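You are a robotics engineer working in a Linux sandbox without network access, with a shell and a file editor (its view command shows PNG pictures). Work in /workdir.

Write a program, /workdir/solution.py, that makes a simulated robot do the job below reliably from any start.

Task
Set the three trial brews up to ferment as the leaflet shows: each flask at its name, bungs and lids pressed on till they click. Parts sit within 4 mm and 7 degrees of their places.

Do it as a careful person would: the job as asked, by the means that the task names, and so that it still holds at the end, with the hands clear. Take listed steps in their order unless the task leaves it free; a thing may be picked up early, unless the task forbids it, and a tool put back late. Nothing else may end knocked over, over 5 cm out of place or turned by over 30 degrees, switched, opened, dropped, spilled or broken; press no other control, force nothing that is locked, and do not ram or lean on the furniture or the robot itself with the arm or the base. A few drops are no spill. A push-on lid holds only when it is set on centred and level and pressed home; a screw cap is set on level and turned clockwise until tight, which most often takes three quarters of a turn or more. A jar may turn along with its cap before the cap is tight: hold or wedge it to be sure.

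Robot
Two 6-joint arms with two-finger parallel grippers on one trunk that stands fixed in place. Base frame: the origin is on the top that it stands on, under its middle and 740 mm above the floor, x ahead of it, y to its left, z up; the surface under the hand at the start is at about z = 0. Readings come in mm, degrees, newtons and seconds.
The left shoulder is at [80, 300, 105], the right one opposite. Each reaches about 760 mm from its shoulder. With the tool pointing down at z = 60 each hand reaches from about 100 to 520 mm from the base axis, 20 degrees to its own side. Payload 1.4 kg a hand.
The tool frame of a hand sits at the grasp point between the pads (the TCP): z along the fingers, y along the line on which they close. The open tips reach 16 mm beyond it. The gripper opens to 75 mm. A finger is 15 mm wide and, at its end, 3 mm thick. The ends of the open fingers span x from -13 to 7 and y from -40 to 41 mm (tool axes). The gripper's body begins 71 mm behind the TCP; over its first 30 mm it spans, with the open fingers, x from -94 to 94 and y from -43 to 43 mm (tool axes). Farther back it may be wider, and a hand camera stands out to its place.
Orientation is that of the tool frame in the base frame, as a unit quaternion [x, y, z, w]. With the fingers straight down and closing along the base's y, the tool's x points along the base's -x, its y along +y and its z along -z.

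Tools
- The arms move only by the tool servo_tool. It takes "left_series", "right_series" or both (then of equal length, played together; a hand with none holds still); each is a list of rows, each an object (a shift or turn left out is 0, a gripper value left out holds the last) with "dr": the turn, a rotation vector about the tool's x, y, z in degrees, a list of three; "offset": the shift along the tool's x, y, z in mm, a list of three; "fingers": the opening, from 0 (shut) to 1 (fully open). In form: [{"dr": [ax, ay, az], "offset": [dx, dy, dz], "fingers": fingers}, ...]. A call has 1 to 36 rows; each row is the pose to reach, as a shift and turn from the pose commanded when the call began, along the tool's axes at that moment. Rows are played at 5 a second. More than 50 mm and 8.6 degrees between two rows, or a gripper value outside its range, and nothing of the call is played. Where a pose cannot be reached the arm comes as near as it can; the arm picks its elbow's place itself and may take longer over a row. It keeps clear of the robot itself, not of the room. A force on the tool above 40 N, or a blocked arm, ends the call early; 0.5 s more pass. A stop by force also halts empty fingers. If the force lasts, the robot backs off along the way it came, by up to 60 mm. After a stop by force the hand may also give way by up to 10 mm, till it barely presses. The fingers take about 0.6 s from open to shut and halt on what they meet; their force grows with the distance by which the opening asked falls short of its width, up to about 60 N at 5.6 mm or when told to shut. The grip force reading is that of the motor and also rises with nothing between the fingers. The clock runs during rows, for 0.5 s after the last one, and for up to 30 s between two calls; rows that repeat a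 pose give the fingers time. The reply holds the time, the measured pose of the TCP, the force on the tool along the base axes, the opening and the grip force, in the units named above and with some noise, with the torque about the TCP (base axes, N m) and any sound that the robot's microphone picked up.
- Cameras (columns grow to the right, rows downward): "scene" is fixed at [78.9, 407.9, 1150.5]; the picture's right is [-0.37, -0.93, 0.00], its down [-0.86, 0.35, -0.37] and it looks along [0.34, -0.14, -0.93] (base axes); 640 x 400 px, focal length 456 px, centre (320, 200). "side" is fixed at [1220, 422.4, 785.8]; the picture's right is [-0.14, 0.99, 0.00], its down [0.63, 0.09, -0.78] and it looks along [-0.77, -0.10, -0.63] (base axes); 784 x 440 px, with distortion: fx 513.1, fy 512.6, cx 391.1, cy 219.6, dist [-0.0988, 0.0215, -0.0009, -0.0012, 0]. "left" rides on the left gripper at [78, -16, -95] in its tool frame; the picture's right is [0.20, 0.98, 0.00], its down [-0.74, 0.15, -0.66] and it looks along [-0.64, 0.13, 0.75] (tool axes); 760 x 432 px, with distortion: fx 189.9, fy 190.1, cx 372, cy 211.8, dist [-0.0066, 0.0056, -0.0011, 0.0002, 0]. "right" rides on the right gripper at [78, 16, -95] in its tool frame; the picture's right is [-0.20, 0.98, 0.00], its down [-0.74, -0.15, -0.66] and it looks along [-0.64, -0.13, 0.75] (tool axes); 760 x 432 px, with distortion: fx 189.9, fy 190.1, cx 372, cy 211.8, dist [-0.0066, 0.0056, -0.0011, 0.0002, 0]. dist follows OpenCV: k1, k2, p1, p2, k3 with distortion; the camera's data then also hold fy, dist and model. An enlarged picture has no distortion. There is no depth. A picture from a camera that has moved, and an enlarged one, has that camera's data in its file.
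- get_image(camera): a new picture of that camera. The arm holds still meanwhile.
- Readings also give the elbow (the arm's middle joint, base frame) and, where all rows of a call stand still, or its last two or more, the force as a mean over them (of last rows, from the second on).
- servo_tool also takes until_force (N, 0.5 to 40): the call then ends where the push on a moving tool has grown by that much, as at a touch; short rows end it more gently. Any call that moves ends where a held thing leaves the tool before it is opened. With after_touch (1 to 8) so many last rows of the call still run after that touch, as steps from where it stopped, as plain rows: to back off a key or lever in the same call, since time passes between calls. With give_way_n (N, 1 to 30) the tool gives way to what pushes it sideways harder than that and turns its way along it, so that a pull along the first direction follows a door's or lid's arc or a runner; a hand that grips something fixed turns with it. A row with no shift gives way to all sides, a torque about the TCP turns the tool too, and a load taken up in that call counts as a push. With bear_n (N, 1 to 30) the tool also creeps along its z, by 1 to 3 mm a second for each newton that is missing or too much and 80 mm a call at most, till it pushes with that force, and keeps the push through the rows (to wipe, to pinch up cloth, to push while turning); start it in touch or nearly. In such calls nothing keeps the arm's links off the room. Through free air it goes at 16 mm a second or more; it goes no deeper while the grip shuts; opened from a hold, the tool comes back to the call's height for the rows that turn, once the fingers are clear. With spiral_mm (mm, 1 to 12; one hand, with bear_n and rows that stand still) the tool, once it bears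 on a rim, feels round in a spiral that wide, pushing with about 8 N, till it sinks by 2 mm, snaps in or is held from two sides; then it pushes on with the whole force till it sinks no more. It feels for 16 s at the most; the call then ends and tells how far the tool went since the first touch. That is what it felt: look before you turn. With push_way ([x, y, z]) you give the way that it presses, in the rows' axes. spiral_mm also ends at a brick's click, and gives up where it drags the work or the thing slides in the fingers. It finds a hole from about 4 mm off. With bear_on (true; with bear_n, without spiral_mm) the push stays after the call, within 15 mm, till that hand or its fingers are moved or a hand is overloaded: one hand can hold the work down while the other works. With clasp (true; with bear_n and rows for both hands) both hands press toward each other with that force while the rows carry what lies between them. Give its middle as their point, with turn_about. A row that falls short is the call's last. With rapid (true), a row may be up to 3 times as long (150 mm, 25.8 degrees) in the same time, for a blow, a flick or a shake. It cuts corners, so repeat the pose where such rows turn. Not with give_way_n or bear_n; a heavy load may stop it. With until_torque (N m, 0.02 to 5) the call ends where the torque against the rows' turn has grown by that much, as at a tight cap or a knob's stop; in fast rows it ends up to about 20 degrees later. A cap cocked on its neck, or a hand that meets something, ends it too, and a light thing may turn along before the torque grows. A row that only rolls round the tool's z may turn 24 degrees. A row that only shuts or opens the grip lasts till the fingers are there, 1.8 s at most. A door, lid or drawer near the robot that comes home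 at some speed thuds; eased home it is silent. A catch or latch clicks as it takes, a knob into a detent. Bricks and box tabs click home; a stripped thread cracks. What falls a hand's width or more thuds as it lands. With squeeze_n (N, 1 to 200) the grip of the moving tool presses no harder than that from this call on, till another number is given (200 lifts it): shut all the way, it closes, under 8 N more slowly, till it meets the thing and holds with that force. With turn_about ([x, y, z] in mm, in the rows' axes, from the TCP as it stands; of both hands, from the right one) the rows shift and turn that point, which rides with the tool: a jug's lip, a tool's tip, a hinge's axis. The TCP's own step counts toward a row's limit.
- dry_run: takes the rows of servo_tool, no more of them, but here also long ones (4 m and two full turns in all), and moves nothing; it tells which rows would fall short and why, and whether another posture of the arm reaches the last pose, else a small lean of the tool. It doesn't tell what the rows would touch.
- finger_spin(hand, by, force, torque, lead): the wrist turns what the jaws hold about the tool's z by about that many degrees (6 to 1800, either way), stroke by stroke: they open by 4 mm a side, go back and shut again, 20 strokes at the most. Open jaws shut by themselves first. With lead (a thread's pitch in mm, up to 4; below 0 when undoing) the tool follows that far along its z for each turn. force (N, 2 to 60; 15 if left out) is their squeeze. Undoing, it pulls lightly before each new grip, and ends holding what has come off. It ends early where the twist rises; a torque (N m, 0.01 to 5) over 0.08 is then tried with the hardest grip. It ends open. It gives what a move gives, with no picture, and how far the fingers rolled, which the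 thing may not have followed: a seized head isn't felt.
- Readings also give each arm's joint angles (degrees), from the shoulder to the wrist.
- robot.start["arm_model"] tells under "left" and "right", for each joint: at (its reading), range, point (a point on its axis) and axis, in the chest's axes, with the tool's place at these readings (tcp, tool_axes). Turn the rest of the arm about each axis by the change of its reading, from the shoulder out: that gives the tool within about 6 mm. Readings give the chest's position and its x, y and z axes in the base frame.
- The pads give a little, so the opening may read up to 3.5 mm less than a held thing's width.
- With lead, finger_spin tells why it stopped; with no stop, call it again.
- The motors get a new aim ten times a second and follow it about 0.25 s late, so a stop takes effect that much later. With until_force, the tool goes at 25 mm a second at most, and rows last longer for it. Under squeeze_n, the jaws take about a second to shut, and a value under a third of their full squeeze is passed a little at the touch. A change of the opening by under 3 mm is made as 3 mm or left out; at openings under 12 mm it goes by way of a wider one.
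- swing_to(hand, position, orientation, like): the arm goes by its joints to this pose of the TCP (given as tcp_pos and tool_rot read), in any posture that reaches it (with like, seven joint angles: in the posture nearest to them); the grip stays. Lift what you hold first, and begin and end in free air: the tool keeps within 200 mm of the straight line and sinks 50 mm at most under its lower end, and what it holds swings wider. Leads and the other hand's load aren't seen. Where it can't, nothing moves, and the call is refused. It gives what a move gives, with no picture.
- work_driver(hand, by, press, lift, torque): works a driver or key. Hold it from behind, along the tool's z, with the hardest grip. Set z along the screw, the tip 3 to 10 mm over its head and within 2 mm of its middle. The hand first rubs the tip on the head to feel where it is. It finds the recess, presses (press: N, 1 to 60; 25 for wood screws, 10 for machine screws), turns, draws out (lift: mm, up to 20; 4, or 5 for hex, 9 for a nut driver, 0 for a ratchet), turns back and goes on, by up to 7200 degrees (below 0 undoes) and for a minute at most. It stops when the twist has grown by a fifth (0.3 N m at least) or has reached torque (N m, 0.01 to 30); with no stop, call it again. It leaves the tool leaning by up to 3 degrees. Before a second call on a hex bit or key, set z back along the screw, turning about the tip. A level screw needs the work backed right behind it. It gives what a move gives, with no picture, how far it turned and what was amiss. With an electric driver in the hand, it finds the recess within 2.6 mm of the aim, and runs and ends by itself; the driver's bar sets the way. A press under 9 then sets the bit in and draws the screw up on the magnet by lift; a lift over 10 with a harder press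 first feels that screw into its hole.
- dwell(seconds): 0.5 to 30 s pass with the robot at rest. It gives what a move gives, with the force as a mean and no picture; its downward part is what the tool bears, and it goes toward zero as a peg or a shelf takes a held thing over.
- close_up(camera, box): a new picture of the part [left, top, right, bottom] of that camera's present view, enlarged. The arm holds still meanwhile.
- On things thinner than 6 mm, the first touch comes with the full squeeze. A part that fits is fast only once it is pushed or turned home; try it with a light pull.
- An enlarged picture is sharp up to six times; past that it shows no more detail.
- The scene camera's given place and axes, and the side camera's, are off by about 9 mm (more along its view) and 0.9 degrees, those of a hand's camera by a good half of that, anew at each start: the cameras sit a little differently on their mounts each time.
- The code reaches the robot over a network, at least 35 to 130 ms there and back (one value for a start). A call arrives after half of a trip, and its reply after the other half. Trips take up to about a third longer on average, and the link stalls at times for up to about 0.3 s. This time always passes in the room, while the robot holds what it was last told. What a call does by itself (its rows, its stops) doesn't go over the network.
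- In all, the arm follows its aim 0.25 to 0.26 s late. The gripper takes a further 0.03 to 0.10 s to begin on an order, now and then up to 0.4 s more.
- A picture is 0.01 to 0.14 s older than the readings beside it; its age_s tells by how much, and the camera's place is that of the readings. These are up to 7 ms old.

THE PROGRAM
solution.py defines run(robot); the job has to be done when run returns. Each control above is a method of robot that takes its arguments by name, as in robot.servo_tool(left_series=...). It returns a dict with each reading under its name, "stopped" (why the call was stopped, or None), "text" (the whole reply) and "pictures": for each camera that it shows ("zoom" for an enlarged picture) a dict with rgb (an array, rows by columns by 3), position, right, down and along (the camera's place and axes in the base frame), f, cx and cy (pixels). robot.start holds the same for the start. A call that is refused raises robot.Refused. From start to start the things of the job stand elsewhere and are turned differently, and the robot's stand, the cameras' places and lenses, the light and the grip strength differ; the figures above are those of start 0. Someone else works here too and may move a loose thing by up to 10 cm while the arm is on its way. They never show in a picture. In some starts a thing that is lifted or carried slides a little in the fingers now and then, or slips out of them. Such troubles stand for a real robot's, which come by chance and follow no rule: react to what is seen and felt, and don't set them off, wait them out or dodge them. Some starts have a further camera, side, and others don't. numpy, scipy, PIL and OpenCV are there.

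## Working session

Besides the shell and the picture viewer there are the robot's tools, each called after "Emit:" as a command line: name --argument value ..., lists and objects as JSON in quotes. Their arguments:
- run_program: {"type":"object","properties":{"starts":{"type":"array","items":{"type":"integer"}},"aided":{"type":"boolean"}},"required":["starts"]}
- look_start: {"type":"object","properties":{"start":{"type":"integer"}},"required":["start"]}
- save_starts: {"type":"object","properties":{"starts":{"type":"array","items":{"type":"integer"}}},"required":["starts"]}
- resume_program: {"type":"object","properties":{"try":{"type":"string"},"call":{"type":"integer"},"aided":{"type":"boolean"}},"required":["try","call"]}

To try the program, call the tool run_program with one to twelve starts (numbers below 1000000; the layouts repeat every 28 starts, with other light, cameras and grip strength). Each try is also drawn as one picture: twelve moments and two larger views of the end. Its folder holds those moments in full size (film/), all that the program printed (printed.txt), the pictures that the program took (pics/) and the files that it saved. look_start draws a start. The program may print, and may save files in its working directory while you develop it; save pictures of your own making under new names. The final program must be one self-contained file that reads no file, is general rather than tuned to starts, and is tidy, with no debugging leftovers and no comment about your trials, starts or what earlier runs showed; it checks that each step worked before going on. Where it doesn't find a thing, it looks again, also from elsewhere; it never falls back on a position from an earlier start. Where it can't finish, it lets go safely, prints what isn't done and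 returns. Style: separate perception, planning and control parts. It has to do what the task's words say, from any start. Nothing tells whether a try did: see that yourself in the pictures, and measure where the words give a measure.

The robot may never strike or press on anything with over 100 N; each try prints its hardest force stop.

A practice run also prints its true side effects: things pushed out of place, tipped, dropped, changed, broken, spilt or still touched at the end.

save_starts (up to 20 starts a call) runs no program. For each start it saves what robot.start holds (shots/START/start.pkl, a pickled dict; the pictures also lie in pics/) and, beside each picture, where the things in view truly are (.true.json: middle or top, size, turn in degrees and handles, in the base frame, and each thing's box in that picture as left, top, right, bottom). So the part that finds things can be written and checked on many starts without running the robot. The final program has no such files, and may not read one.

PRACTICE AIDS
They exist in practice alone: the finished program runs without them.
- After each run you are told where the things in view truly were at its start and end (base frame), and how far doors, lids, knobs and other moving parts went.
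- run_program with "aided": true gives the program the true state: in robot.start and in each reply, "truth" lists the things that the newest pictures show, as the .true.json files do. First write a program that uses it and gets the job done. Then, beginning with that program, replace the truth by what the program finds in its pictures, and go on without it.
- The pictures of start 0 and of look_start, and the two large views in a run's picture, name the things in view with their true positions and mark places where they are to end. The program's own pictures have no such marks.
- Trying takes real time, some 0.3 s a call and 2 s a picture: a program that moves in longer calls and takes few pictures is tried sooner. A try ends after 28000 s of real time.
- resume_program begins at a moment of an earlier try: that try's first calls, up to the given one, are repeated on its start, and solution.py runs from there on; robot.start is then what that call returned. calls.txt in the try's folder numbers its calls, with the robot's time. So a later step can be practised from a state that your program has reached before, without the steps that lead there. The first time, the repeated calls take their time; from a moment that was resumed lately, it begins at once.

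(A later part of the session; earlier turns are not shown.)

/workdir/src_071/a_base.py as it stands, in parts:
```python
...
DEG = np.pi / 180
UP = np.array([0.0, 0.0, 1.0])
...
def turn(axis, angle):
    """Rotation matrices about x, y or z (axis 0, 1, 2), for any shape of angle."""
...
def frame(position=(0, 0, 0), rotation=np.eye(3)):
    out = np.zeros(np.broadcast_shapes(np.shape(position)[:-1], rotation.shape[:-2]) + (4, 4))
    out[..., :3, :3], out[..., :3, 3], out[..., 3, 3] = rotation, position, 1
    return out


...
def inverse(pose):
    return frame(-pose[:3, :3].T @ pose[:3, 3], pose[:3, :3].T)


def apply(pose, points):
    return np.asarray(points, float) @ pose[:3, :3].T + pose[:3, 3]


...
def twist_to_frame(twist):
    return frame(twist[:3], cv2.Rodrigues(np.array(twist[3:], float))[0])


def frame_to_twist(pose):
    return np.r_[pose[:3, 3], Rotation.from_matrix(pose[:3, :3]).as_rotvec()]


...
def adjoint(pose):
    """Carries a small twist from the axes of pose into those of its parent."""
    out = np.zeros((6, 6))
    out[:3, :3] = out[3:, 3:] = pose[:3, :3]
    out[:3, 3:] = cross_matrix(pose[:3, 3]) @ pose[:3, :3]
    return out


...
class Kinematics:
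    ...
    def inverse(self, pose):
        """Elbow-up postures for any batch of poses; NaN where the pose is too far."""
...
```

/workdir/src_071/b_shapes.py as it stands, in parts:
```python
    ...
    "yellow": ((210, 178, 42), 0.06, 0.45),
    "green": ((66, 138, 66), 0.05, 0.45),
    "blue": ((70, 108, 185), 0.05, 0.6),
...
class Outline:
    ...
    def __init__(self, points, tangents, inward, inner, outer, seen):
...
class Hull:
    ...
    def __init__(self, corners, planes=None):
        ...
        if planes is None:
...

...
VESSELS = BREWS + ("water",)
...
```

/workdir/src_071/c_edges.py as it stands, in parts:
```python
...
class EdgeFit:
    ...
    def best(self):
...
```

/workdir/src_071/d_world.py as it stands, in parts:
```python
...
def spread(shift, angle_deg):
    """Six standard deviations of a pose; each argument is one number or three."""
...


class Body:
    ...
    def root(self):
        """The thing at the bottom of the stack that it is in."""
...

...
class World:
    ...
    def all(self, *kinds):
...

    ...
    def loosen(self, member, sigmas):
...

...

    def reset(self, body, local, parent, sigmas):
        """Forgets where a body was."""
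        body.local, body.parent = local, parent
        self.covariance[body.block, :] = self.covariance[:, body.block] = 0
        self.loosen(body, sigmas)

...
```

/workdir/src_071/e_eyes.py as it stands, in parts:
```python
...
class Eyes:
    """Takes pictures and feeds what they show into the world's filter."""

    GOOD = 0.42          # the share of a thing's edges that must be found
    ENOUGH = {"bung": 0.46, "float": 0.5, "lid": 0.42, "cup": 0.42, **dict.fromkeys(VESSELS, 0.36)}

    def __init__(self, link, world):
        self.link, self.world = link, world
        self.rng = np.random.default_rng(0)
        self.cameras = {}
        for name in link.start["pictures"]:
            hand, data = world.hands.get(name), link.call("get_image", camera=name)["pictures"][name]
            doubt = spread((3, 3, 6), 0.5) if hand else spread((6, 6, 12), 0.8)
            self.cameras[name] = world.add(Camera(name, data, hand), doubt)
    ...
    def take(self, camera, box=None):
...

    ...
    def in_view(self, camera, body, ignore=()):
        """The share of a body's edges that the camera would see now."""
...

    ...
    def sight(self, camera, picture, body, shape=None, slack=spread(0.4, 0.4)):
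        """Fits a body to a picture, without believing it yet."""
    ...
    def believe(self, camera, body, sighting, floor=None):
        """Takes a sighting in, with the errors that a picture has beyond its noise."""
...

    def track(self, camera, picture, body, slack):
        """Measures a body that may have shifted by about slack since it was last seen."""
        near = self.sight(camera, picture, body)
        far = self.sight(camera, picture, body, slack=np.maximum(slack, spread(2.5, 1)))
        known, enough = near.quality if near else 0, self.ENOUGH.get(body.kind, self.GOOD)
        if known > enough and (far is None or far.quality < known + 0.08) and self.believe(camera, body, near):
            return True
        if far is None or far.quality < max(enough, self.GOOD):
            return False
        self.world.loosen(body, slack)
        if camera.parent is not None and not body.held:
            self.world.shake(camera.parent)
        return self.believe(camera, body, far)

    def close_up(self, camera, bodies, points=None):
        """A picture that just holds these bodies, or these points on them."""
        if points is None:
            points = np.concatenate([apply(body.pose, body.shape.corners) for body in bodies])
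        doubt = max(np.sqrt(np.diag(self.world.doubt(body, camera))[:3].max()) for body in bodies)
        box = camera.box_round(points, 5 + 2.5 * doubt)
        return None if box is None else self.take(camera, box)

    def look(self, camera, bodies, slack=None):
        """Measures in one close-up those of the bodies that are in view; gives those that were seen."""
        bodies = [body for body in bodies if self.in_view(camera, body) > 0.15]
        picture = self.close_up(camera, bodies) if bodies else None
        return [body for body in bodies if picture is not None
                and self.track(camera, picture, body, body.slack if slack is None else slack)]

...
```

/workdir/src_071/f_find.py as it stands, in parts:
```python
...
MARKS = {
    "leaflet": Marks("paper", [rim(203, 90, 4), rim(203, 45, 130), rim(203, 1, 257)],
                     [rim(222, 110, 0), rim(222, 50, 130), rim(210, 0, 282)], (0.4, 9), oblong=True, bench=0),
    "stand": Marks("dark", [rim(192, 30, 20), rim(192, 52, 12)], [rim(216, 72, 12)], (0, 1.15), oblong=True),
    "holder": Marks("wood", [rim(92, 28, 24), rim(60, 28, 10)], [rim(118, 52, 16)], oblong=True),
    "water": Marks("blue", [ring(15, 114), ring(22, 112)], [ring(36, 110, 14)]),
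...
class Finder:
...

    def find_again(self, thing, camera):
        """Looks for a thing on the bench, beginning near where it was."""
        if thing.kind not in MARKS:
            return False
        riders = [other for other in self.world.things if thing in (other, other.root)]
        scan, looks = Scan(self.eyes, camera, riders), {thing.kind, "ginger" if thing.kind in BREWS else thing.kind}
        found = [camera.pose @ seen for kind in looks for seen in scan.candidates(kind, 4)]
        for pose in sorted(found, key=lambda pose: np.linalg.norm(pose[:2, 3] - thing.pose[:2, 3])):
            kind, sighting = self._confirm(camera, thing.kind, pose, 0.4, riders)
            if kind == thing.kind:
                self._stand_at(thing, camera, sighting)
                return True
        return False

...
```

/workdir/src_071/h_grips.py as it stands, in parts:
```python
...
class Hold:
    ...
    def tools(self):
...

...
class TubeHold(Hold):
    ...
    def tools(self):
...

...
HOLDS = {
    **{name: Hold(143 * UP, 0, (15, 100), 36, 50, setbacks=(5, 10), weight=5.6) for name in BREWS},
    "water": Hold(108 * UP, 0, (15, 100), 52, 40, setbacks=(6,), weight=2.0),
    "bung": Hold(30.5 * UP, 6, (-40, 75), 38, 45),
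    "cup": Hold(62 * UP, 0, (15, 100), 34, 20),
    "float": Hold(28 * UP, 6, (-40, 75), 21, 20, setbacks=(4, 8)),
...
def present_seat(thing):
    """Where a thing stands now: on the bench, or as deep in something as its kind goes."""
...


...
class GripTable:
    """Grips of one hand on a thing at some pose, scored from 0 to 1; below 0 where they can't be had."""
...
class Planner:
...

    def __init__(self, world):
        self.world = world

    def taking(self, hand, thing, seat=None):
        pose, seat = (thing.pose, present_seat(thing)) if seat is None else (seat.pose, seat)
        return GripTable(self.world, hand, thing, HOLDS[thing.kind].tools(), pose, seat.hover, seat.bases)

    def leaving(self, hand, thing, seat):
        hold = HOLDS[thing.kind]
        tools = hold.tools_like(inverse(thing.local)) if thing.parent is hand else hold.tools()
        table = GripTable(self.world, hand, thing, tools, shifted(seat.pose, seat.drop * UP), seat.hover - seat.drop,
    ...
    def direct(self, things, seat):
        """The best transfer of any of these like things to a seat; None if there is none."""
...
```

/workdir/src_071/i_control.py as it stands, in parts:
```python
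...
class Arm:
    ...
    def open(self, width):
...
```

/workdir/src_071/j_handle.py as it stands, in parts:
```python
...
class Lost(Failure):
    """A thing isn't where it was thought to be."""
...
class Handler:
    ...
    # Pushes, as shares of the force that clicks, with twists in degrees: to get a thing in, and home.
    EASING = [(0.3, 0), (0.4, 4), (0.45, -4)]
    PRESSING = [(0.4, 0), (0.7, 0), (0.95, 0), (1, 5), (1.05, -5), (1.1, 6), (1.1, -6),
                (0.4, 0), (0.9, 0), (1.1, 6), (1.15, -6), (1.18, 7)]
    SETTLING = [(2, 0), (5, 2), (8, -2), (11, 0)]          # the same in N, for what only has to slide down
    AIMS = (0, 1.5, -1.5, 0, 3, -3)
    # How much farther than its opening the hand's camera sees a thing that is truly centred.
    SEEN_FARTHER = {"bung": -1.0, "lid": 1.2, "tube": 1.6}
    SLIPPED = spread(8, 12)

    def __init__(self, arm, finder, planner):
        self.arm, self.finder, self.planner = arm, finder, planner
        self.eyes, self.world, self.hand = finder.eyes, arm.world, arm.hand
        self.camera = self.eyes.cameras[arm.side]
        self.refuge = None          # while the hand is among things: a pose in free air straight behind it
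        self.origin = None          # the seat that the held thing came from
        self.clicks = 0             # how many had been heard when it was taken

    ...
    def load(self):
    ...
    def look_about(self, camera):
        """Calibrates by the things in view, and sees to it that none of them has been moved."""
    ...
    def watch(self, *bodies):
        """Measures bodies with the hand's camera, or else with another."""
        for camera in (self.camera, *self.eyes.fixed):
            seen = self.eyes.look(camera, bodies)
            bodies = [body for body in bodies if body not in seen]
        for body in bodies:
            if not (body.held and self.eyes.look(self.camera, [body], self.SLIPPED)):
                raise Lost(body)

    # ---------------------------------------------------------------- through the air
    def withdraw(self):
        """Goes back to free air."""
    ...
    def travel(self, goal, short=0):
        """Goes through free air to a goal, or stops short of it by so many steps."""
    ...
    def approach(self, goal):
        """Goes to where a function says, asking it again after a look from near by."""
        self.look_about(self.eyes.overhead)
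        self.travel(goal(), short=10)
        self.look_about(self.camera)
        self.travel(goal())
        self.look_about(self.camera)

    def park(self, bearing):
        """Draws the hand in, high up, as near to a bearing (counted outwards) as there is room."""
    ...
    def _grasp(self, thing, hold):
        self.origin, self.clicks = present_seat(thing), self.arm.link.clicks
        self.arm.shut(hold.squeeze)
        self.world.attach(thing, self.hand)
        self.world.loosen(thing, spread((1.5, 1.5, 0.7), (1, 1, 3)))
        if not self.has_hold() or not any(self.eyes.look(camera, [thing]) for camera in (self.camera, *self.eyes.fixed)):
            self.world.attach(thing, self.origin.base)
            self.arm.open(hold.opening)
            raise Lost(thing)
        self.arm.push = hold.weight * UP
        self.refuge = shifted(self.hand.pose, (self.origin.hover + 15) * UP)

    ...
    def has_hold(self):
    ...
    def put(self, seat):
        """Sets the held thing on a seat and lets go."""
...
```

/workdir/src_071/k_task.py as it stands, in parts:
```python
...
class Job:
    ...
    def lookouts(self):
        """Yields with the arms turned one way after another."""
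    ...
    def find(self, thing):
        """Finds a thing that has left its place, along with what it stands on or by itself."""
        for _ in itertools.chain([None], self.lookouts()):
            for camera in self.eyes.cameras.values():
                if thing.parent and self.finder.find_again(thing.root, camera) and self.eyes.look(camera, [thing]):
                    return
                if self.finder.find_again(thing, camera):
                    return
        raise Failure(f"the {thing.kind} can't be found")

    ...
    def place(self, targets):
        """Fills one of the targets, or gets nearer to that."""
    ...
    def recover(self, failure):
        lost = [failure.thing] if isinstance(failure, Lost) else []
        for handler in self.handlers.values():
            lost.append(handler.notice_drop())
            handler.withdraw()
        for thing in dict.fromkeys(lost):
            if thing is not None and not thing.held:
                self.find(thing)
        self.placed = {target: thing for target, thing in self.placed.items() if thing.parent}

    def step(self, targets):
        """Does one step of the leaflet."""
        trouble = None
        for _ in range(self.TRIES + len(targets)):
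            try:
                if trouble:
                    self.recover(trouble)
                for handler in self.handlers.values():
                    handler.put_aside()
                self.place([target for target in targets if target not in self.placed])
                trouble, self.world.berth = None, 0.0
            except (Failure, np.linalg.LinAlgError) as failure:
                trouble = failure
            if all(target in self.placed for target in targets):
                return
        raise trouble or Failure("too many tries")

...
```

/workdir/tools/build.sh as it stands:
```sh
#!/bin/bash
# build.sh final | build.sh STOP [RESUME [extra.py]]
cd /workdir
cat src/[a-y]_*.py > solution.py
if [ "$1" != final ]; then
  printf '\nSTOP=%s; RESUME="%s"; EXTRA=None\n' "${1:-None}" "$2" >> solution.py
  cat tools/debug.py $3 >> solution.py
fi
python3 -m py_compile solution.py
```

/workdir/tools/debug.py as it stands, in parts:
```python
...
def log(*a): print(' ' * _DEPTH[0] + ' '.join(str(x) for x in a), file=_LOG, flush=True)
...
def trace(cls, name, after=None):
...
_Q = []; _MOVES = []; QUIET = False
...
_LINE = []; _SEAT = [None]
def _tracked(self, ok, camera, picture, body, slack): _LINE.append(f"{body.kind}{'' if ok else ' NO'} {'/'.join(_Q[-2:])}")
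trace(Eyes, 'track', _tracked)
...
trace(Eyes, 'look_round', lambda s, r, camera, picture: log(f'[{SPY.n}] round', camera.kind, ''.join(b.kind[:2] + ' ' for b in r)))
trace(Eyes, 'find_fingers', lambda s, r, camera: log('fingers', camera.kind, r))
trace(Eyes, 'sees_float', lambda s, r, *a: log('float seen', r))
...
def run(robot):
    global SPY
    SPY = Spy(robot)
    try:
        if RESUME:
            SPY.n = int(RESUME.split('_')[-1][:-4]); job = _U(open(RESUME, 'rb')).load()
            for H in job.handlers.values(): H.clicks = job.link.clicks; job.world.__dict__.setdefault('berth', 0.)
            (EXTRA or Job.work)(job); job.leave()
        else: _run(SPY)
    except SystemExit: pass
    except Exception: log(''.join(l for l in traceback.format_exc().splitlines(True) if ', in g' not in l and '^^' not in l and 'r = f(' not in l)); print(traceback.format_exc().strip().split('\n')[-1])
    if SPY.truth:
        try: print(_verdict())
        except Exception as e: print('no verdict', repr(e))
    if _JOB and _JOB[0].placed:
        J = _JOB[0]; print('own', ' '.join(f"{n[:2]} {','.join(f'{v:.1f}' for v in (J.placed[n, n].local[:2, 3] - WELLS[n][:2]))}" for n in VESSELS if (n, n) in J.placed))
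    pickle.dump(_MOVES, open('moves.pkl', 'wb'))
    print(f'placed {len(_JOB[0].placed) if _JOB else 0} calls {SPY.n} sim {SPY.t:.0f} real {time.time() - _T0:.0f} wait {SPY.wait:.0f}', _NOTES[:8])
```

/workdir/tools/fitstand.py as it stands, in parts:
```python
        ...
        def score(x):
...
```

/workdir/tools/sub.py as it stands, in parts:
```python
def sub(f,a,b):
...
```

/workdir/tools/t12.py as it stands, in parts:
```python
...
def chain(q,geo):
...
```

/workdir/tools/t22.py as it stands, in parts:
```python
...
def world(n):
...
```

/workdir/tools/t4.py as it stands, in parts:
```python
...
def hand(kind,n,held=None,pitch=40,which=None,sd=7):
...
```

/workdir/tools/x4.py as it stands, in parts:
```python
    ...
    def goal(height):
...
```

```bash
cd /workdir && cat > /tmp/e1.py <<'EOF'
exec(open('tools/sub.py').read())
sub('src/b_shapes.py','''"green": ((66, 138, 66), 0.05, 0.45)''','''"green": ((66, 138, 66), 0.06, 0.45)''')
sub('src/e_eyes.py','''    ENOUGH = {"bung": 0.46, "float": 0.5, "lid": 0.42, "cup": 0.42, **dict.fromkeys(VESSELS, 0.36)}
''','''    # The same for a thing that is just where it is expected.
    ENOUGH = {"bung": 0.46, "float": 0.48, "lid": 0.35, "tube": 0.36, **dict.fromkeys(VESSELS, 0.32)}
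''')
sub('src/d_world.py','''    def reset(self, body''','''    def let_slide(self, body):
        """A held thing may have slid between the pads, and swung about the line on which they close."""
        moves = adjoint(inverse(body.local)) * spread((10, 0.5, 10), (1, 12, 1))
        self.covariance[body.block, body.block] += moves @ moves.T

    def reset(self, body''')
sub('src/j_handle.py','''    SLIPPED = spread(8, 12)
''','')
sub('src/j_handle.py','''        for camera in (self.camera, *self.eyes.fixed):
            seen = self.eyes.look(camera, bodies)
            bodies = [body for body in bodies if body not in seen]
        for body in bodies:
            if not (body.held and self.eyes.look(self.camera, [body], self.SLIPPED)):
                raise Lost(body)
''','''        unseen = self._unseen(bodies)
        if self.load in unseen:
            self.world.let_slide(self.load)
            unseen = self._unseen(unseen)
        if unseen:
            raise Lost(unseen[0])

    def _unseen(self, bodies):
        for camera in (self.camera, *self.eyes.fixed):
            seen = self.eyes.look(camera, bodies)
            bodies = [body for body in bodies if body not in seen]
        return bodies
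''')
sub('src/j_handle.py','''not self.has_hold() or not any(self.eyes.look(camera, [thing]) for camera in (self.camera, *self.eyes.fixed)):''','''not self.has_hold() or self._unseen([thing]):''')
sub('src/j_handle.py','''        self.look_about(self.camera)
        self.travel(goal())
''','''        self.look_about(self.camera)
        if self.load is not None:
            self.watch(self.load)
        self.travel(goal())
''')
sub('src/e_eyes.py','''    def look(self, camera, bodies, slack=None):''','''    def look(self, camera, bodies):''')
sub('src/e_eyes.py','''        return [body for body in bodies if picture is not None
                and self.track(camera, picture, body, body.slack if slack is None else slack)]''','''        return [body for body in bodies if picture is not None and self.track(camera, picture, body)]''')
sub('src/e_eyes.py','''    def track(self, camera, picture, body, slack):
        """Measures a body that may have shifted by about slack since it was last seen."""
        near = self.sight(camera, picture, body)
        far = self.sight(camera, picture, body, slack=np.maximum(slack, spread(2.5, 1)))''','''    def track(self, camera, picture, body):
        """Measures a body that may have shifted a little since it was last seen."""
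        near = self.sight(camera, picture, body)
        far = self.sight(camera, picture, body, slack=np.maximum(body.slack, spread(2.5, 1)))''')
sub('src/e_eyes.py','''        self.world.loosen(body, slack)''','''        self.world.loosen(body, body.slack)''')
sub('src/f_find.py','''    def find_again(self, thing, camera):
        """Looks for a thing on the bench, beginning near where it was."""
        if thing.kind not in MARKS:
            return False
        riders = [other for other in self.world.things if thing in (other, other.root)]
''','''    def trace(self, thing, camera):
        """Looks for a thing where it was, then on what it stood on wherever that is now, and then on the bench."""
        if thing.parent is not None and not self.eyes.look(camera, [thing.root]):
            self.find_again(thing.root, camera)
        return bool(self.eyes.look(camera, [thing])) or self.find_again(thing, camera)

    def find_again(self, thing, camera):
        """Looks for a thing on the bench, beginning near where it was."""
        if thing.kind not in MARKS:
            return False
        riders = [other for other in self.world.things if thing in (other, other.root)]
        if MARKS[thing.kind].oblong and self.eyes.in_view(camera, thing, riders) < 0.8:
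            return False          # with an end hidden, it may only seem to have slid along
''')
sub('src/k_task.py','''        """Finds a thing that has left its place, along with what it stands on or by itself."""
        for _ in itertools.chain([None], self.lookouts()):
            for camera in self.eyes.cameras.values():
                if thing.parent and self.finder.find_again(thing.root, camera) and self.eyes.look(camera, [thing]):
                    return
                if self.finder.find_again(thing, camera):
                    return
''','''        """Finds a thing that was lost from sight, with any camera and the arms in any place."""
        for _ in itertools.chain([None], self.lookouts()):
            if any(self.finder.trace(thing, camera) for camera in self.eyes.cameras.values()):
                return
''')
sub('src/k_task.py','''            handler.withdraw()
        for thing in dict.fromkeys(lost):
            if thing is not None and not thing.held:
                self.find(thing)
''','''            handler.withdraw()
        for thing in filter(None, dict.fromkeys(lost)):
            if thing.held:
                self.handlers[thing.parent].watch(thing)
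            else:
                self.find(thing)
''')
sub('src/k_task.py','''                trouble, self.world.berth = None, 0.0
            except (Failure, np.linalg.LinAlgError) as failure:
                trouble = failure
''','''                trouble, self.world.berth, self.planner.whim = None, 0.0, 0.0
            except (Failure, np.linalg.LinAlgError) as failure:
                trouble, self.planner.whim = failure, 0.5 * bool(trouble)
''')
sub('src/h_grips.py','''    def __init__(self, world):
        self.world = world

    def taking(self, hand, thing, seat=None):
        pose, seat = (thing.pose, present_seat(thing)) if seat is None else (seat.pose, seat)
        return GripTable(self.world, hand, thing, HOLDS[thing.kind].tools(), pose, seat.hover, seat.bases)
''','''    def __init__(self, world):
        self.world, self.rng = world, np.random.default_rng(0)
        self.whim = 0.0          # how far chance decides, so that a grip that keeps failing gives way to others

    def taking(self, hand, thing, seat=None):
        pose, seat = (thing.pose, present_seat(thing)) if seat is None else (seat.pose, seat)
        table = GripTable(self.world, hand, thing, HOLDS[thing.kind].tools(), pose, seat.hover, seat.bases)
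        table.score *= np.outer(*(1 - self.whim * self.rng.random(count) for count in table.score.shape))
        return table
''')
sub('tools/debug.py','''def _tracked(self, ok, camera, picture, body, slack)''','''def _tracked(self, ok, camera, picture, body)''')
sub('tools/debug.py','''job.world.__dict__.setdefault('berth', 0.)''','''job.planner.__dict__.update(whim=0., rng=np.random.default_rng(0))''')
EOF
python3 /tmp/e1.py; grep -n "\.look(.*, .*, \|slack" src/*.py | cut -c1-150; grep "checkpoint" runs/071_start71/log.txt | sed -n 9,10p; tools/build.sh 9 /workdir/runs/071_start71/ck_533.pkl
```

```text
src/a_base.py:223:        slack = (q[..., 2] + np.arctan2(self.LINKS[2, 0], self.LINKS[2, 2]) - 10 * DEG) / 2.5
src/a_base.py:224:        return np.nan_to_num(np.minimum(np.minimum(q - self.low, self.high - q).min(-1), slack), nan=-1.0)
src/d_world.py:32:    def slack(self):
src/e_eyes.py:119:    def sight(self, camera, picture, body, shape=None, slack=spread(0.4, 0.4)):
src/e_eyes.py:122:        covariance = self.world.doubt(body, camera) + np.diag(slack ** 2)
src/e_eyes.py:151:        far = self.sight(camera, picture, body, slack=np.maximum(body.slack, spread(2.5, 1)))
src/e_eyes.py:157:        self.world.loosen(body, body.slack)
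src/f_find.py:200:        return bool(self.eyes.look(camera, [thing])) or self.find_again(thing, camera)
src/f_find.py:235:        slack = 4 + 0.1 * MARKS[kind].radius
src/f_find.py:236:        box = camera.box_round(apply(pose, SHAPES[kind].corners), 3 * slack)
src/f_find.py:240:        picture, sigmas = self.eyes.take(camera, box), spread((slack, slack, 10), (1.2, 1.2, 4))
src/j_handle.py:200:                    self.eyes.look(camera, [*seat.bases, thing])
src/j_handle.py:210:            self.eyes.look(camera, [*seat.bases, thing])
src/j_handle.py:241:            self.eyes.look(self.camera, [*seat.bases, thing])
src/j_handle.py:269:        self.eyes.look(self.camera, [*seat.bases, thing])
src/j_handle.py:295:        self.eyes.look(self.camera, [*seat.bases, self.load])
== checkpoint 533 placed 8 real 1067 wait 1000
== checkpoint 633 placed 9 real 1267 wait 1183
```

Emit:
resume_program --try "runs/071_start71" --call 533 --aided true

```text
start 71: the program ran to its end; ended at 661 s after 53 calls; force stops 0; side effects: none; picture: runs/072_start71/film.png
truly, at the start (base frame, mm): flask stand middle [417.0, 231.0, 12.0], turned -133.0 degrees; cider flask middle [592.0, 467.0, 78.0], turned -145.0 degrees; plum wine flask middle [789.0, 339.0, 78.0], turned -120.0 degrees; ginger beer flask middle [719.0, 538.0, 78.0], turned -124.0 degrees; catch jar middle [671.0, 258.0, 58.0], turned -136.0 degrees; airlock cup middle [457.0, -27.0, 52.0], turned -160.0 degrees; airlock float middle [211.0, 58.0, 15.0], turned -117.0 degrees; airlock cup middle [391.0, -51.0, 52.0], turned -160.0 degrees; airlock float middle [133.0, 88.0, 15.0], turned -147.0 degrees; blow-off tube middle [336.0, -121.0, 88.0], turned 110.0 degrees; bored bung middle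 [180.0, 145.0, 14.0], turned -166.0 degrees; bored bung middle [264.0, 37.0, 14.0], turned -151.0 degrees; bored bung middle [224.0, -109.0, 14.0], turned -166.0 degrees; airlock lid middle [152.0, -58.0, 6.0], turned -169.0 degrees; airlock lid middle [81.0, -168.0, 6.0], turned -149.0 degrees; airlock holder middle [386.0, -53.0, 35.0], turned -160.0 degrees
truly, at the end (base frame, mm): flask stand middle [417.0, 231.0, 12.0], turned -133.0 degrees; cider flask middle [518.0, 333.0, 86.0], turned -146.0 degrees; plum wine flask middle [448.0, 257.0, 86.0], turned -144.0 degrees; ginger beer flask middle [378.0, 182.0, 86.0], turned -141.0 degrees; catch jar middle [315.0, 112.0, 66.0], turned -171.0 degrees; airlock cup middle [448.0, 258.0, 195.0], turned -88.0 degrees; airlock float middle [211.0, 58.0, 15.0], turned -117.0 degrees; airlock cup middle [518.0, 333.0, 195.0], turned -31.0 degrees; airlock float middle [133.0, 88.0, 15.0], turned -147.0 degrees; blow-off tube middle [335.0, -121.0, 88.0], turned 110.0 degrees; bored bung middle [448.0, 257.0, 161.0], turned -144.0 degrees; bored bung middle [518.0, 333.0, 161.0], turned -146.0 degrees; bored bung middle [378.0, 182.0, 161.0], turned -141.0 degrees; airlock lid middle [152.0, -58.0, 6.0], turned -169.0 degrees; airlock lid middle [81.0, -168.0, 6.0], turned -149.0 degrees; leaflet middle [764.0, 52.0, 133.0], turned -132.0 degrees
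CI 2,-2,0 b2,-2,0 c2,-2,0 PL 0,-1,0 b0,-1,0 c-1,-2,0 GI -3,-1,0 b-3,-1,0 WA 2,1,0 TUBE 205,174,-54/t1
own ci 0.9,-1.4 pl -1.1,-0.4 gi -1.5,-2.0 wa 2.2,-0.8
placed 9 calls 586 sim 661 real 681 wait 76 []
```

```bash
cd /workdir && cut -c1-130 runs/072_start71/log.txt | grep -v "round\| miss \| bear " | head -40
```

```text
[533 t0] place cup:ci
 chose ('cup', 'cider') 0.84 [385.7 -54.1]
 [533 t0] park R 1.22
 [533 t0] take L cup h-115/p45 on bung
  [539] left cup 74/74 at [-4.9  0.  11. ] tilt 0.4
  [542] left cup 76/76 at [-4.9  0.  11. ] tilt 0.4
  [544] left cup 77/78 at [-4.9  0.  11. ] tilt 0.4
  [546] left cup 74/74 at [-4.9  0.1 11. ] tilt 0.4
  [548] left cup 75/76 at [-4.9  0.1 11. ] tilt 0.4
  [549] shut 32.9 17.8
  [550] left cup 76/75 at [44.5  0.3 45.5] tilt 0.1 w 32.9
  [552] left holder 74/74 at [380.8 -55.4   0. ] tilt 0.1
  [553] left cup 67/67 at [44.3  0.2 45.6] tilt 0.4 w 32.9
  [555] left holder 69/69 at [380.8 -55.4   0.1] tilt 0.1
  [556] left cup 22/61 at [51.1  1.6 52.5] tilt 1.2 w 31.9
  [558] left holder 70/71 at [380.8 -55.4   0.1] tilt 0.1
  [559] left cup 71/72 at [51.3  1.6 52.4] tilt 0.6 w 31.9
 [559 t629] put L on bung
  leaving 0.42 h7/p45
  [563] left cup 74/75 off [ 18.9 -66.6  36.7] tilt [-2.   0.2] w 31.9
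  [566] side bung 93/93, cup 78/81 off [-2.5  0.1 42.4] tilt [0.7 0.2] w 31.9
  [567] left bung 82/82, cup 70/69 off [-2.6  0.1 42.4] tilt [0.7 0.2] w 31.9
  [569] left bung 82/82, cup 74/74 off [-2.1 -1.4 33.6] tilt [0.6 0.2] w 31.9
  [571] left bung 83/83, cup 71/71 off [-0.6  2.4 29.9] tilt [ 0.3 -0.3] w 31.9
  [573] left bung 85/85, cup 71/70 off [-0.6 -0.8 27.4] tilt [0.1 0.2] w 31.9
  [573 t645] _lower L on bung h7/p45
   [575] left bung 84/85, cup 70/71 off [ 0.1  0.1 19.5] tilt [-0.3  0.1] w 31.9
   [577] left bung 85/85, cup 70/70 off [-0.1  0.1 18.2] tilt [-1.3  0.2] w 31.9
   [579] left bung 77/77, cup 83/82 off [-0.5  0.   2. ] tilt [-0.   0.2] w 31.9
   [580] press 2.0 [513.  331.2 227. ] F [-1.1, -0.2, -0.1]
   [581] left bung 79/78, cup 82/83 off [-0.4 -0.   0.4] tilt [0.1 0.1] w 31.9
  [581 t654] _let_go L on bung h7/p45
  true [('flask', [518, 333, 86], -146, 0), ('k cup', [518, 333, 195], -31, 0), (' bung', [518, 333, 161], -146, 0)]
 [583 t658] confirm L cup on bung
  [585] left bung 71/71, cup 91/91 at [0.3 0.5 6.5] tilt 0.1
== checkpoint 585 placed 9 real 680 wait 76
```

```bash
cd /workdir && cat > /tmp/x1.py <<'EOF'
def EXTRA(job):
    rng = np.random.default_rng(1); H = job.handlers[job.world.hands['left']]
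    def trial(thing):
        out = []
        for k in range(6):
            H.watch(thing); good = thing.local.copy()
            down = H.hand.pose[:3, :3].T @ UP * rng.uniform(10, 22)
            thing.local = twist_to_frame(np.r_[down * (1, 0, 1), 0, rng.uniform(-20, 20) * DEG, 0]) @ good
            try: H.watch(thing); e = frame_to_twist(inverse(good) @ thing.local); out.append((round(np.linalg.norm(e[:3]), 1), round(np.degrees(np.linalg.norm(e[3:5])), 1)))
            except Failure: out.append('lost')
            thing.local = good
        print(thing.kind, out)
    for kind, seat in (('cup', job.seat('cup', 'cider')), ('lid', job.seat('lid', 'plum')), ('float', job.seat('float', 'plum')), ('tube', job.seat('tube', 'ginger'))):
        things = [t for t in job.world.all(kind) if t.root.kind != 'stand']
        T = job.planner.direct(things, seat); H.take(T.thing, T.grip, seat); trial(T.thing); H.put(seat if kind in ('cup', 'tube') else H.origin); H.withdraw()
    Job.leave = lambda s: None
EOF
tools/build.sh None /workdir/runs/071_start71/ck_533.pkl /tmp/x1.py
```

```text
(no output)
```

Emit:
resume_program --try "runs/071_start71" --call 533 --aided false

```text
start 71: the program ran to its end; ended at 819 s after 243 calls; force stops 0; side effects: none; picture: runs/073_start71/film.png
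truly, at the start (base frame, mm): flask stand middle [417.0, 231.0, 12.0], turned -133.0 degrees; cider flask middle [592.0, 467.0, 78.0], turned -145.0 degrees; plum wine flask middle [789.0, 339.0, 78.0], turned -120.0 degrees; ginger beer flask middle [719.0, 538.0, 78.0], turned -124.0 degrees; catch jar middle [671.0, 258.0, 58.0], turned -136.0 degrees; airlock cup middle [457.0, -27.0, 52.0], turned -160.0 degrees; airlock float middle [211.0, 58.0, 15.0], turned -117.0 degrees; airlock cup middle [391.0, -51.0, 52.0], turned -160.0 degrees; airlock float middle [133.0, 88.0, 15.0], turned -147.0 degrees; blow-off tube middle [336.0, -121.0, 88.0], turned 110.0 degrees; bored bung middle [180.0, 145.0, 14.0], turned -166.0 degrees; bored bung middle [264.0, 37.0, 14.0], turned -151.0 degrees; bored bung middle [224.0, -109.0, 14.0], turned -166.0 degrees; airlock lid middle [152.0, -58.0, 6.0], turned -169.0 degrees; airlock lid middle [81.0, -168.0, 6.0], turned -149.0 degrees; airlock holder middle [386.0, -53.0, 35.0], turned -160.0 degrees
truly, at the end (base frame, mm): flask stand middle [417.0, 231.0, 12.0], turned -133.0 degrees; cider flask middle [518.0, 333.0, 86.0], turned -146.0 degrees; plum wine flask middle [448.0, 257.0, 86.0], turned -144.0 degrees; ginger beer flask middle [378.0, 181.0, 86.0], turned -141.0 degrees; catch jar middle [315.0, 112.0, 66.0], turned -171.0 degrees; airlock cup middle [448.0, 258.0, 195.0], turned -88.0 degrees; airlock cup middle [518.0, 333.0, 195.0], turned -34.0 degrees; airlock float middle [133.0, 88.0, 15.0], turned -147.0 degrees; blow-off tube middle [348.0, 149.0, 142.0], turned -132.0 degrees; bored bung middle [448.0, 257.0, 161.0], turned -144.0 degrees; bored bung middle [518.0, 333.0, 161.0], turned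 -146.0 degrees; bored bung middle [378.0, 182.0, 161.0], turned -141.0 degrees; airlock lid middle [152.0, -58.0, 6.0], turned -166.0 degrees; airlock lid middle [81.0, -168.0, 6.0], turned -149.0 degrees; airlock holder middle [384.0, -50.0, 35.0], turned -162.0 degrees
cup [(np.float64(0.1), np.float64(0.1)), (np.float64(1.4), np.float64(3.2)), (np.float64(14.9), np.float64(1.1)), (np.float64(18.7), np.float64(1.7)), (np.float64(3.8), np.float64(3.0)), (np.float64(19.2), np.float64(1.5))]
lid ['lost', (np.float64(0.4), np.float64(0.0)), (np.float64(0.3), np.float64(0.1)), (np.float64(0.2), np.float64(0.0)), (np.float64(1.3), np.float64(0.1)), (np.float64(0.1), np.float64(0.4))]
float ['lost', (np.float64(9.5), np.float64(5.4)), (np.float64(0.4), np.float64(0.6)), (np.float64(0.2), np.float64(0.7)), 'lost', (np.float64(0.4), np.float64(0.4))]
tube [(np.float64(0.3), np.float64(0.1)), (np.float64(14.4), np.float64(6.1)), (np.float64(1.6), np.float64(0.2)), (np.float64(9.3), np.float64(4.0)), (np.float64(0.4), np.float64(0.2)), (np.float64(2.6), np.float64(0.9))]
placed 0 calls 776 sim 819 real 326 wait 297 []
```

```bash
cd /workdir && cat > /tmp/g.py <<'EOF'
import re,glob
for f in sorted(glob.glob('/workdir/runs/0[5-7]*/log.txt')):
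    if '073' in f: continue
    prev=''
    for l in open(f):
        if ' w ' not in l or not re.match(r'\s*\[\d+\] left',l): continue
        m=re.findall(r'(\w+) (NO )?(\d+)/(\d+)',l)
        if m and int(m[-1][3])-int(m[-1][2])>22 : print(f[14:26],re.sub(r'\s+',' ',prev)[:85],'>>',re.sub(r'\s+',' ',l)[:85])
        prev=l
EOF
python3 /tmp/g.py | tail -32
```

```text
053_start9/l  [147] left plum 55/57 at [141.1 -0.1 12.1] tilt 0.1 w 36.5  >>  [149] left plum 28/57 at [146.2 1. 12. ] tilt 1.1 w 36.4 
058_start28/  [469] left cider 65/65, bung 71/75 off [-1.1 1.8 5.7] tilt [ 3.4 -1.9] w 35.7  >>  [471] left cider 65/65, bung 27/75 off [1. 1.3 4.6] tilt [ 7.6 -2.6] w 35.3 
058_start28/  [789] left cider NO 12/12, bung 70/72 off [-27.3 43.5 14.7] tilt [ 9.8 -7.8] w 36.8  >>  [1005] left cider NO 11/12, bung 32/67 off [-28.3 35.4 15.8] tilt [14.4 -8.3] w 36.8
058_start30/  [629] left cup 71/71, lid 54/48 off [-0.4 1.1 20.4] tilt [ 0.8 -0.5] w 41.0  >>  [631] left cup 71/71, lid 54/77 off [ 1.1 2.5 15.3] tilt [-4.6 -2.2] w 41.0 
071_start71/  [562] left bung 58/58, cup NO 27/29 off [ -6.5 -18.4 42.9] tilt [0.6 2. ] w 31.9  >>  [571] left holder 60/60, cup 16/66 off [-1.5 -2.4 22.9] tilt [9.8 3.2] w 31.9 
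071_start79/  [242] left cider 66/66 off [-2.1 -0.7 23.5] tilt [0.5 0.1] w 38.3  >>  [245] left cider 22/66 off [-1.4 1.1 19.4] tilt [ 0.5 -0.3] w 38.0 
071_start79/  [645] left lid 68/67 at [ 8.3 0.8 16.4] tilt 0.5 w 40.3  >>  [652] left cup 82/82, lid 40/67 off [ 0.7 -1.8 29.5] tilt [1.1 0.9] w 40.3 
071_start80/  [505] left cup 82/82 at [33.9 0.3 49.9] tilt 0.6 w 31.9  >>  [511] left bung 88/87, cup 45/90 off [ 2.1 -3.4 41. ] tilt [0.7 0.6] w 31.9 
072_start71/  [553] left cup 67/67 at [44.3 0.2 45.6] tilt 0.4 w 32.9  >>  [556] left cup 22/61 at [51.1 1.6 52.5] tilt 1.2 w 31.9 
```

```bash
cd /workdir && grep " w " runs/073_start71/log.txt | grep " at " | cut -c1-90 | awk '{printf "%s %s %s %s %s | ", $1,$2,$3,$4,$5; if (NR%4==0) print ""}' | head -40
```

```text
[544] left cup 78/78 at | [547] left cup 69/69 at | [550] left cup 69/70 at | [551] left cup 70/70 at | 
[552] left cup NO 16/23 | [553] side cup NO 33/38 | [554] left cup 65/64 at | [555] left cup 68/68 at | 
[556] left cup NO 16/21 | [557] side cup NO 31/37 | [558] left cup 30/53 at | [559] left cup 69/69 at | 
[560] left cup NO 20/26 | [561] side cup 29/46 at | [562] left cup 69/69 at | [563] left cup NO 21/22 | 
[564] side cup 36/43 at | [565] left cup 68/68 at | [566] left cup NO 21/25 | [567] side cup NO 23/35 | 
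[568] left cup NO 12/26 | [569] side cup 31/47 at | [570] left cup 68/68 at | [571] left cup NO 19/21 | 
[572] side cup 46/51 at | [611] left lid 62/60 at | [613] left lid 69/69 at | [614] left lid 66/66 at | 
[615] left lid NO 14/17 | [616] left lid NO 21/18 | [617] left lid 70/70 at | [618] left lid 24/67 at | 
[619] left lid 70/70 at | [620] left lid 21/66 at | [621] left lid 69/69 at | [622] left lid NO 18/17 | 
[623] left lid 70/71 at | [624] left lid 70/70 at | [625] left lid NO 15/19 | [626] left lid 69/48 at | 
[627] left lid 69/69 at | [628] left lid NO 8/10 | [629] left lid 65/37 at | [660] left float 79/77 at | 
[662] left float 86/86 at | [663] left float 84/85 at | [664] left float NO 5/18 | [665] left float NO 34/22 | 
[666] left float 78/80 at | [667] left float 1/51 at | [668] left float 83/84 at | [669] left float NO 13/38 | 
[670] left float 79/81 at | [671] left float 85/85 at | [672] left float NO 5/38 | [673] left float 78/79 at | 
[674] left float 87/87 at | [675] left float NO 14/42 | [676] left float NO 25/38 | [677] left float 78/77 at | 
[678] left float NO 8/41 | [679] left float 79/36 at | [710] left tube 59/59 at | [713] left tube 62/62 at | 
[716] left tube 62/63 at | [719] left tube 64/64 at | [722] left tube 72/72 at | [725] left tube 72/73 at | 
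[726] left tube 74/74 at | [727] left tube 43/74 at | [728] left tube 73/73 at | [729] left tube 41/56 at | 
[730] left tube 73/73 at | [731] left tube NO 18/39 | [732] scene tube NO 7/32 | [733] side tube NO 16/22 | 
[734] left tube 60/52 at | [735] left tube 74/74 at | [736] left tube 51/65 at | [737] left tube 74/74 at | 
[738] left tube 29/75 at | [739] left tube 73/73 at | [740] left tube 17/72 at | 
```

```bash
cd /workdir && cat > /tmp/e1.py <<'EOF'
exec(open('tools/sub.py').read())
sub('src/d_world.py','''    def let_slide(self, body):
        """A held thing may have slid between the pads, and swung about the line on which they close."""
        moves = adjoint(inverse(body.local)) * spread((10, 0.5, 10), (1, 12, 1))
        self.covariance[body.block, body.block] += moves @ moves.T

''','')
sub('src/j_handle.py','''        if self.load in unseen:
            self.world.let_slide(self.load)
            unseen = self._unseen(unseen)
''','')
sub('src/e_eyes.py','''        if known > enough and (far is None or far.quality < known + 0.08) and self.believe(camera, body, near):
            return True
        if far is None or far.quality < max(enough, self.GOOD):
            return False
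''','''        best = far.quality if far else 0
        if body.held and body.parent is camera.parent and known < min(max(best - 0.08, 0.45), 0.6):
            if self._find_slid(camera, body, max(known + 0.08, best + 0.04, enough, self.GOOD)):
                return True
        if known > max(enough, best - 0.08) and self.believe(camera, body, near):
            return True
        if best < max(enough, self.GOOD):
            return False
''')
sub('src/e_eyes.py','''    def close_up(self, camera, bodies''','''    def _find_slid(self, camera, body, least):
        """Looks whether a held thing has slid down between the pads, or swung about the line on which they close."""
        was, tool = body.local, body.parent.pose
        guesses = [frame(-depth * tool[2, :3] * (1, 0, 1), turn(1, angle * DEG)) @ was
                   for depth in (0, 8, 16, 24) for angle in (-14, 0, 14)]
        corners = np.concatenate([apply(tool @ guess, body.shape.corners) for guess in guesses])
        picture, fits = self.close_up(camera, [body], corners), []
        for body.local in guesses:
            fits.append(self.sight(camera, picture, body, slack=spread(3, 5)))
        body.local, best = was, max(filter(None, fits), key=lambda fit: fit.quality, default=None)
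        if best is None or best.quality < least:
            return False
        self.world.reset(body, camera.local @ best.pose, body.parent, body.slack)
        return self.believe(camera, body, best)

    def close_up(self, camera, bodies''')
sub('tools/debug.py','''trace(Eyes, 'find_fingers\'''','''trace(Eyes, '_find_slid', lambda s, r, *a: (log('slid', r, *_Q[-12:]), _Q.__delitem__(slice(-12, None))))
trace(Eyes, 'find_fingers\'''')
EOF
python3 /tmp/e1.py; sed -i 's/out.append((round(np.linalg.norm(e\[:3\]), 1), round(np.degrees(np.linalg.norm(e\[3:5\])), 1)))/out.append(f"{np.linalg.norm(e[:3]):.1f}\/{np.degrees(np.linalg.norm(e[3:5])):.1f}")/' /tmp/x1.py; tools/build.sh None /workdir/runs/071_start71/ck_533.pkl /tmp/x1.py
```

```text
(no output)
```

Emit:
resume_program --try "runs/071_start71" --call 533 --aided true

```text
start 71: the program ran to its end; ended at 825 s after 240 calls; force stops 0; side effects: none; picture: runs/074_start71/film.png
truly, at the start (base frame, mm): flask stand middle [417.0, 231.0, 12.0], turned -133.0 degrees; cider flask middle [592.0, 467.0, 78.0], turned -145.0 degrees; plum wine flask middle [789.0, 339.0, 78.0], turned -120.0 degrees; ginger beer flask middle [719.0, 538.0, 78.0], turned -124.0 degrees; catch jar middle [671.0, 258.0, 58.0], turned -136.0 degrees; airlock cup middle [457.0, -27.0, 52.0], turned -160.0 degrees; airlock float middle [211.0, 58.0, 15.0], turned -117.0 degrees; airlock cup middle [391.0, -51.0, 52.0], turned -160.0 degrees; airlock float middle [133.0, 88.0, 15.0], turned -147.0 degrees; blow-off tube middle [336.0, -121.0, 88.0], turned 110.0 degrees; bored bung middle [180.0, 145.0, 14.0], turned -166.0 degrees; bored bung middle [264.0, 37.0, 14.0], turned -151.0 degrees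; bored bung middle [224.0, -109.0, 14.0], turned -166.0 degrees; airlock lid middle [152.0, -58.0, 6.0], turned -169.0 degrees; airlock lid middle [81.0, -168.0, 6.0], turned -149.0 degrees; airlock holder middle [386.0, -53.0, 35.0], turned -160.0 degrees
truly, at the end (base frame, mm): flask stand middle [417.0, 231.0, 12.0], turned -133.0 degrees; cider flask middle [518.0, 333.0, 86.0], turned -146.0 degrees; plum wine flask middle [448.0, 257.0, 86.0], turned -144.0 degrees; ginger beer flask middle [378.0, 182.0, 86.0], turned -141.0 degrees; catch jar middle [315.0, 112.0, 66.0], turned -171.0 degrees; airlock cup middle [448.0, 258.0, 195.0], turned -88.0 degrees; airlock cup middle [518.0, 333.0, 195.0], turned -36.0 degrees; airlock float middle [133.0, 88.0, 15.0], turned -147.0 degrees; blow-off tube middle [348.0, 149.0, 142.0], turned -132.0 degrees; bored bung middle [448.0, 257.0, 161.0], turned -144.0 degrees; bored bung middle [518.0, 333.0, 161.0], turned -146.0 degrees; bored bung middle [378.0, 182.0, 161.0], turned -141.0 degrees; airlock lid middle [153.0, -59.0, 6.0], turned -167.0 degrees; airlock lid middle [81.0, -168.0, 6.0], turned -149.0 degrees; airlock holder middle [385.0, -52.0, 35.0], turned -161.0 degrees
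cup ['0.1/0.2', '0.1/0.2', '0.1/0.1', '0.2/0.2', '0.1/0.2', '0.0/0.1']
lid ['0.5/0.1', '0.5/0.1', '0.0/0.0', '0.3/0.2', '0.4/0.1', '0.4/0.2']
float ['0.4/0.2', '0.4/0.2', '0.4/0.3', '0.4/0.2', '0.4/0.0', '0.5/0.3']
tube ['0.4/0.1', '0.8/0.3', '0.1/0.1', '0.2/0.0', '0.4/0.2', '0.1/0.2']
CI 2,-2,0 b2,-2,0 c2,-2,0 PL 0,-1,0 b0,-1,0 c-1,-2,0 GI -3,-1,0 b-3,-1,0 WA 2,1,0 TUBE -2,-1,0/t1
placed 0 calls 773 sim 825 real 447 wait 405 []
```

```bash
cd /workdir && ls start0/pics; python3 -c "
import json,glob
f=glob.glob('shots/0/pics/*scene*.true.json')[0]; d=json.load(open(f)); print(type(d)); print(json.dumps(d)[:1500])"; ls runs/071_start69
```

```text
000_left.json
000_left.png
000_right.json
000_right.png
000_scene.json
000_scene.png
000_side.json
000_side.png
<class 'dict'>
{"time_s": 0.0, "things": [{"name": "flask stand", "centre": [441.0, 209.0, 12.0], "size": [400.0, 110.0, 24.0], "yaw": -139.0, "tilt": 0, "foot_top_z": [0.0, 24.0], "box": [267, 169, 422, 270]}, {"name": "cider flask", "centre": [576.0, 471.0, 78.0], "size": [72.0, 72.0, 155.0], "yaw": -145.0, "tilt": 0, "foot_top_z": [0.0, 155.0], "box": [212, 178, 247, 220]}, {"name": "plum wine flask", "centre": [725.0, 341.0, 78.0], "size": [72.0, 72.0, 155.0], "yaw": -140.0, "tilt": 0, "foot_top_z": [0.0, 155.0], "box": [243, 111, 274, 158]}, {"name": "ginger beer flask", "centre": [659.0, 579.0, 78.0], "size": [72.0, 72.0, 155.0], "yaw": -106.0, "tilt": 0, "foot_top_z": [0.0, 155.0], "box": [161, 164, 200, 207]}, {"name": "catch jar", "centre": [628.0, 212.0, 58.0], "size": [52.0, 50.0, 115.0], "yaw": -134.0, "tilt": 0, "foot_top_z": [0.0, 115.0], "box": [306, 131, 326, 157]}, {"name": "airlock cup", "centre": [347.0, -98.0, 52.0], "size": [34.0, 34.0, 84.0], "yaw": -99.0, "tilt": 0, "foot_top_z": [10.0, 94.0],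 "box": [460, 189, 480, 210]}, {"name": "airlock float", "centre": [253.0, 36.0, 15.0], "size": [21.0, 21.0, 30.0], "yaw": -136.0, "tilt": 0, "foot_top_z": [0.0, 30.0], "box": [429, 252, 440, 263]}, {"name": "airlock cup", "centre": [335.0, -167.0, 52.0], "size": [34.0, 34.0, 84.0], "yaw": -99.0, "tilt": 0, "foot_top_z": [10.0, 94.0], "box": [485, 184, 506, 204]}, {"name": "airlock float", "centre": [94.0, 69.0, 15.0], "size": [21.0, 21.0, 30.0], "yaw": -147.0, "tilt": 0, "foot_t
calls.txt
ck_167.pkl
ck_233.pkl
ck_290.pkl
ck_360.pkl
ck_413.pkl
ck_496.pkl
ck_51.pkl
ck_539.pkl
ck_581.pkl
ck_616.pkl
ck_654.pkl
ck_695.pkl
ck_736.pkl
ck_797.pkl
ck_88.pkl
film
film.png
log.txt
moves.pkl
pics
printed.txt
solution.py
```

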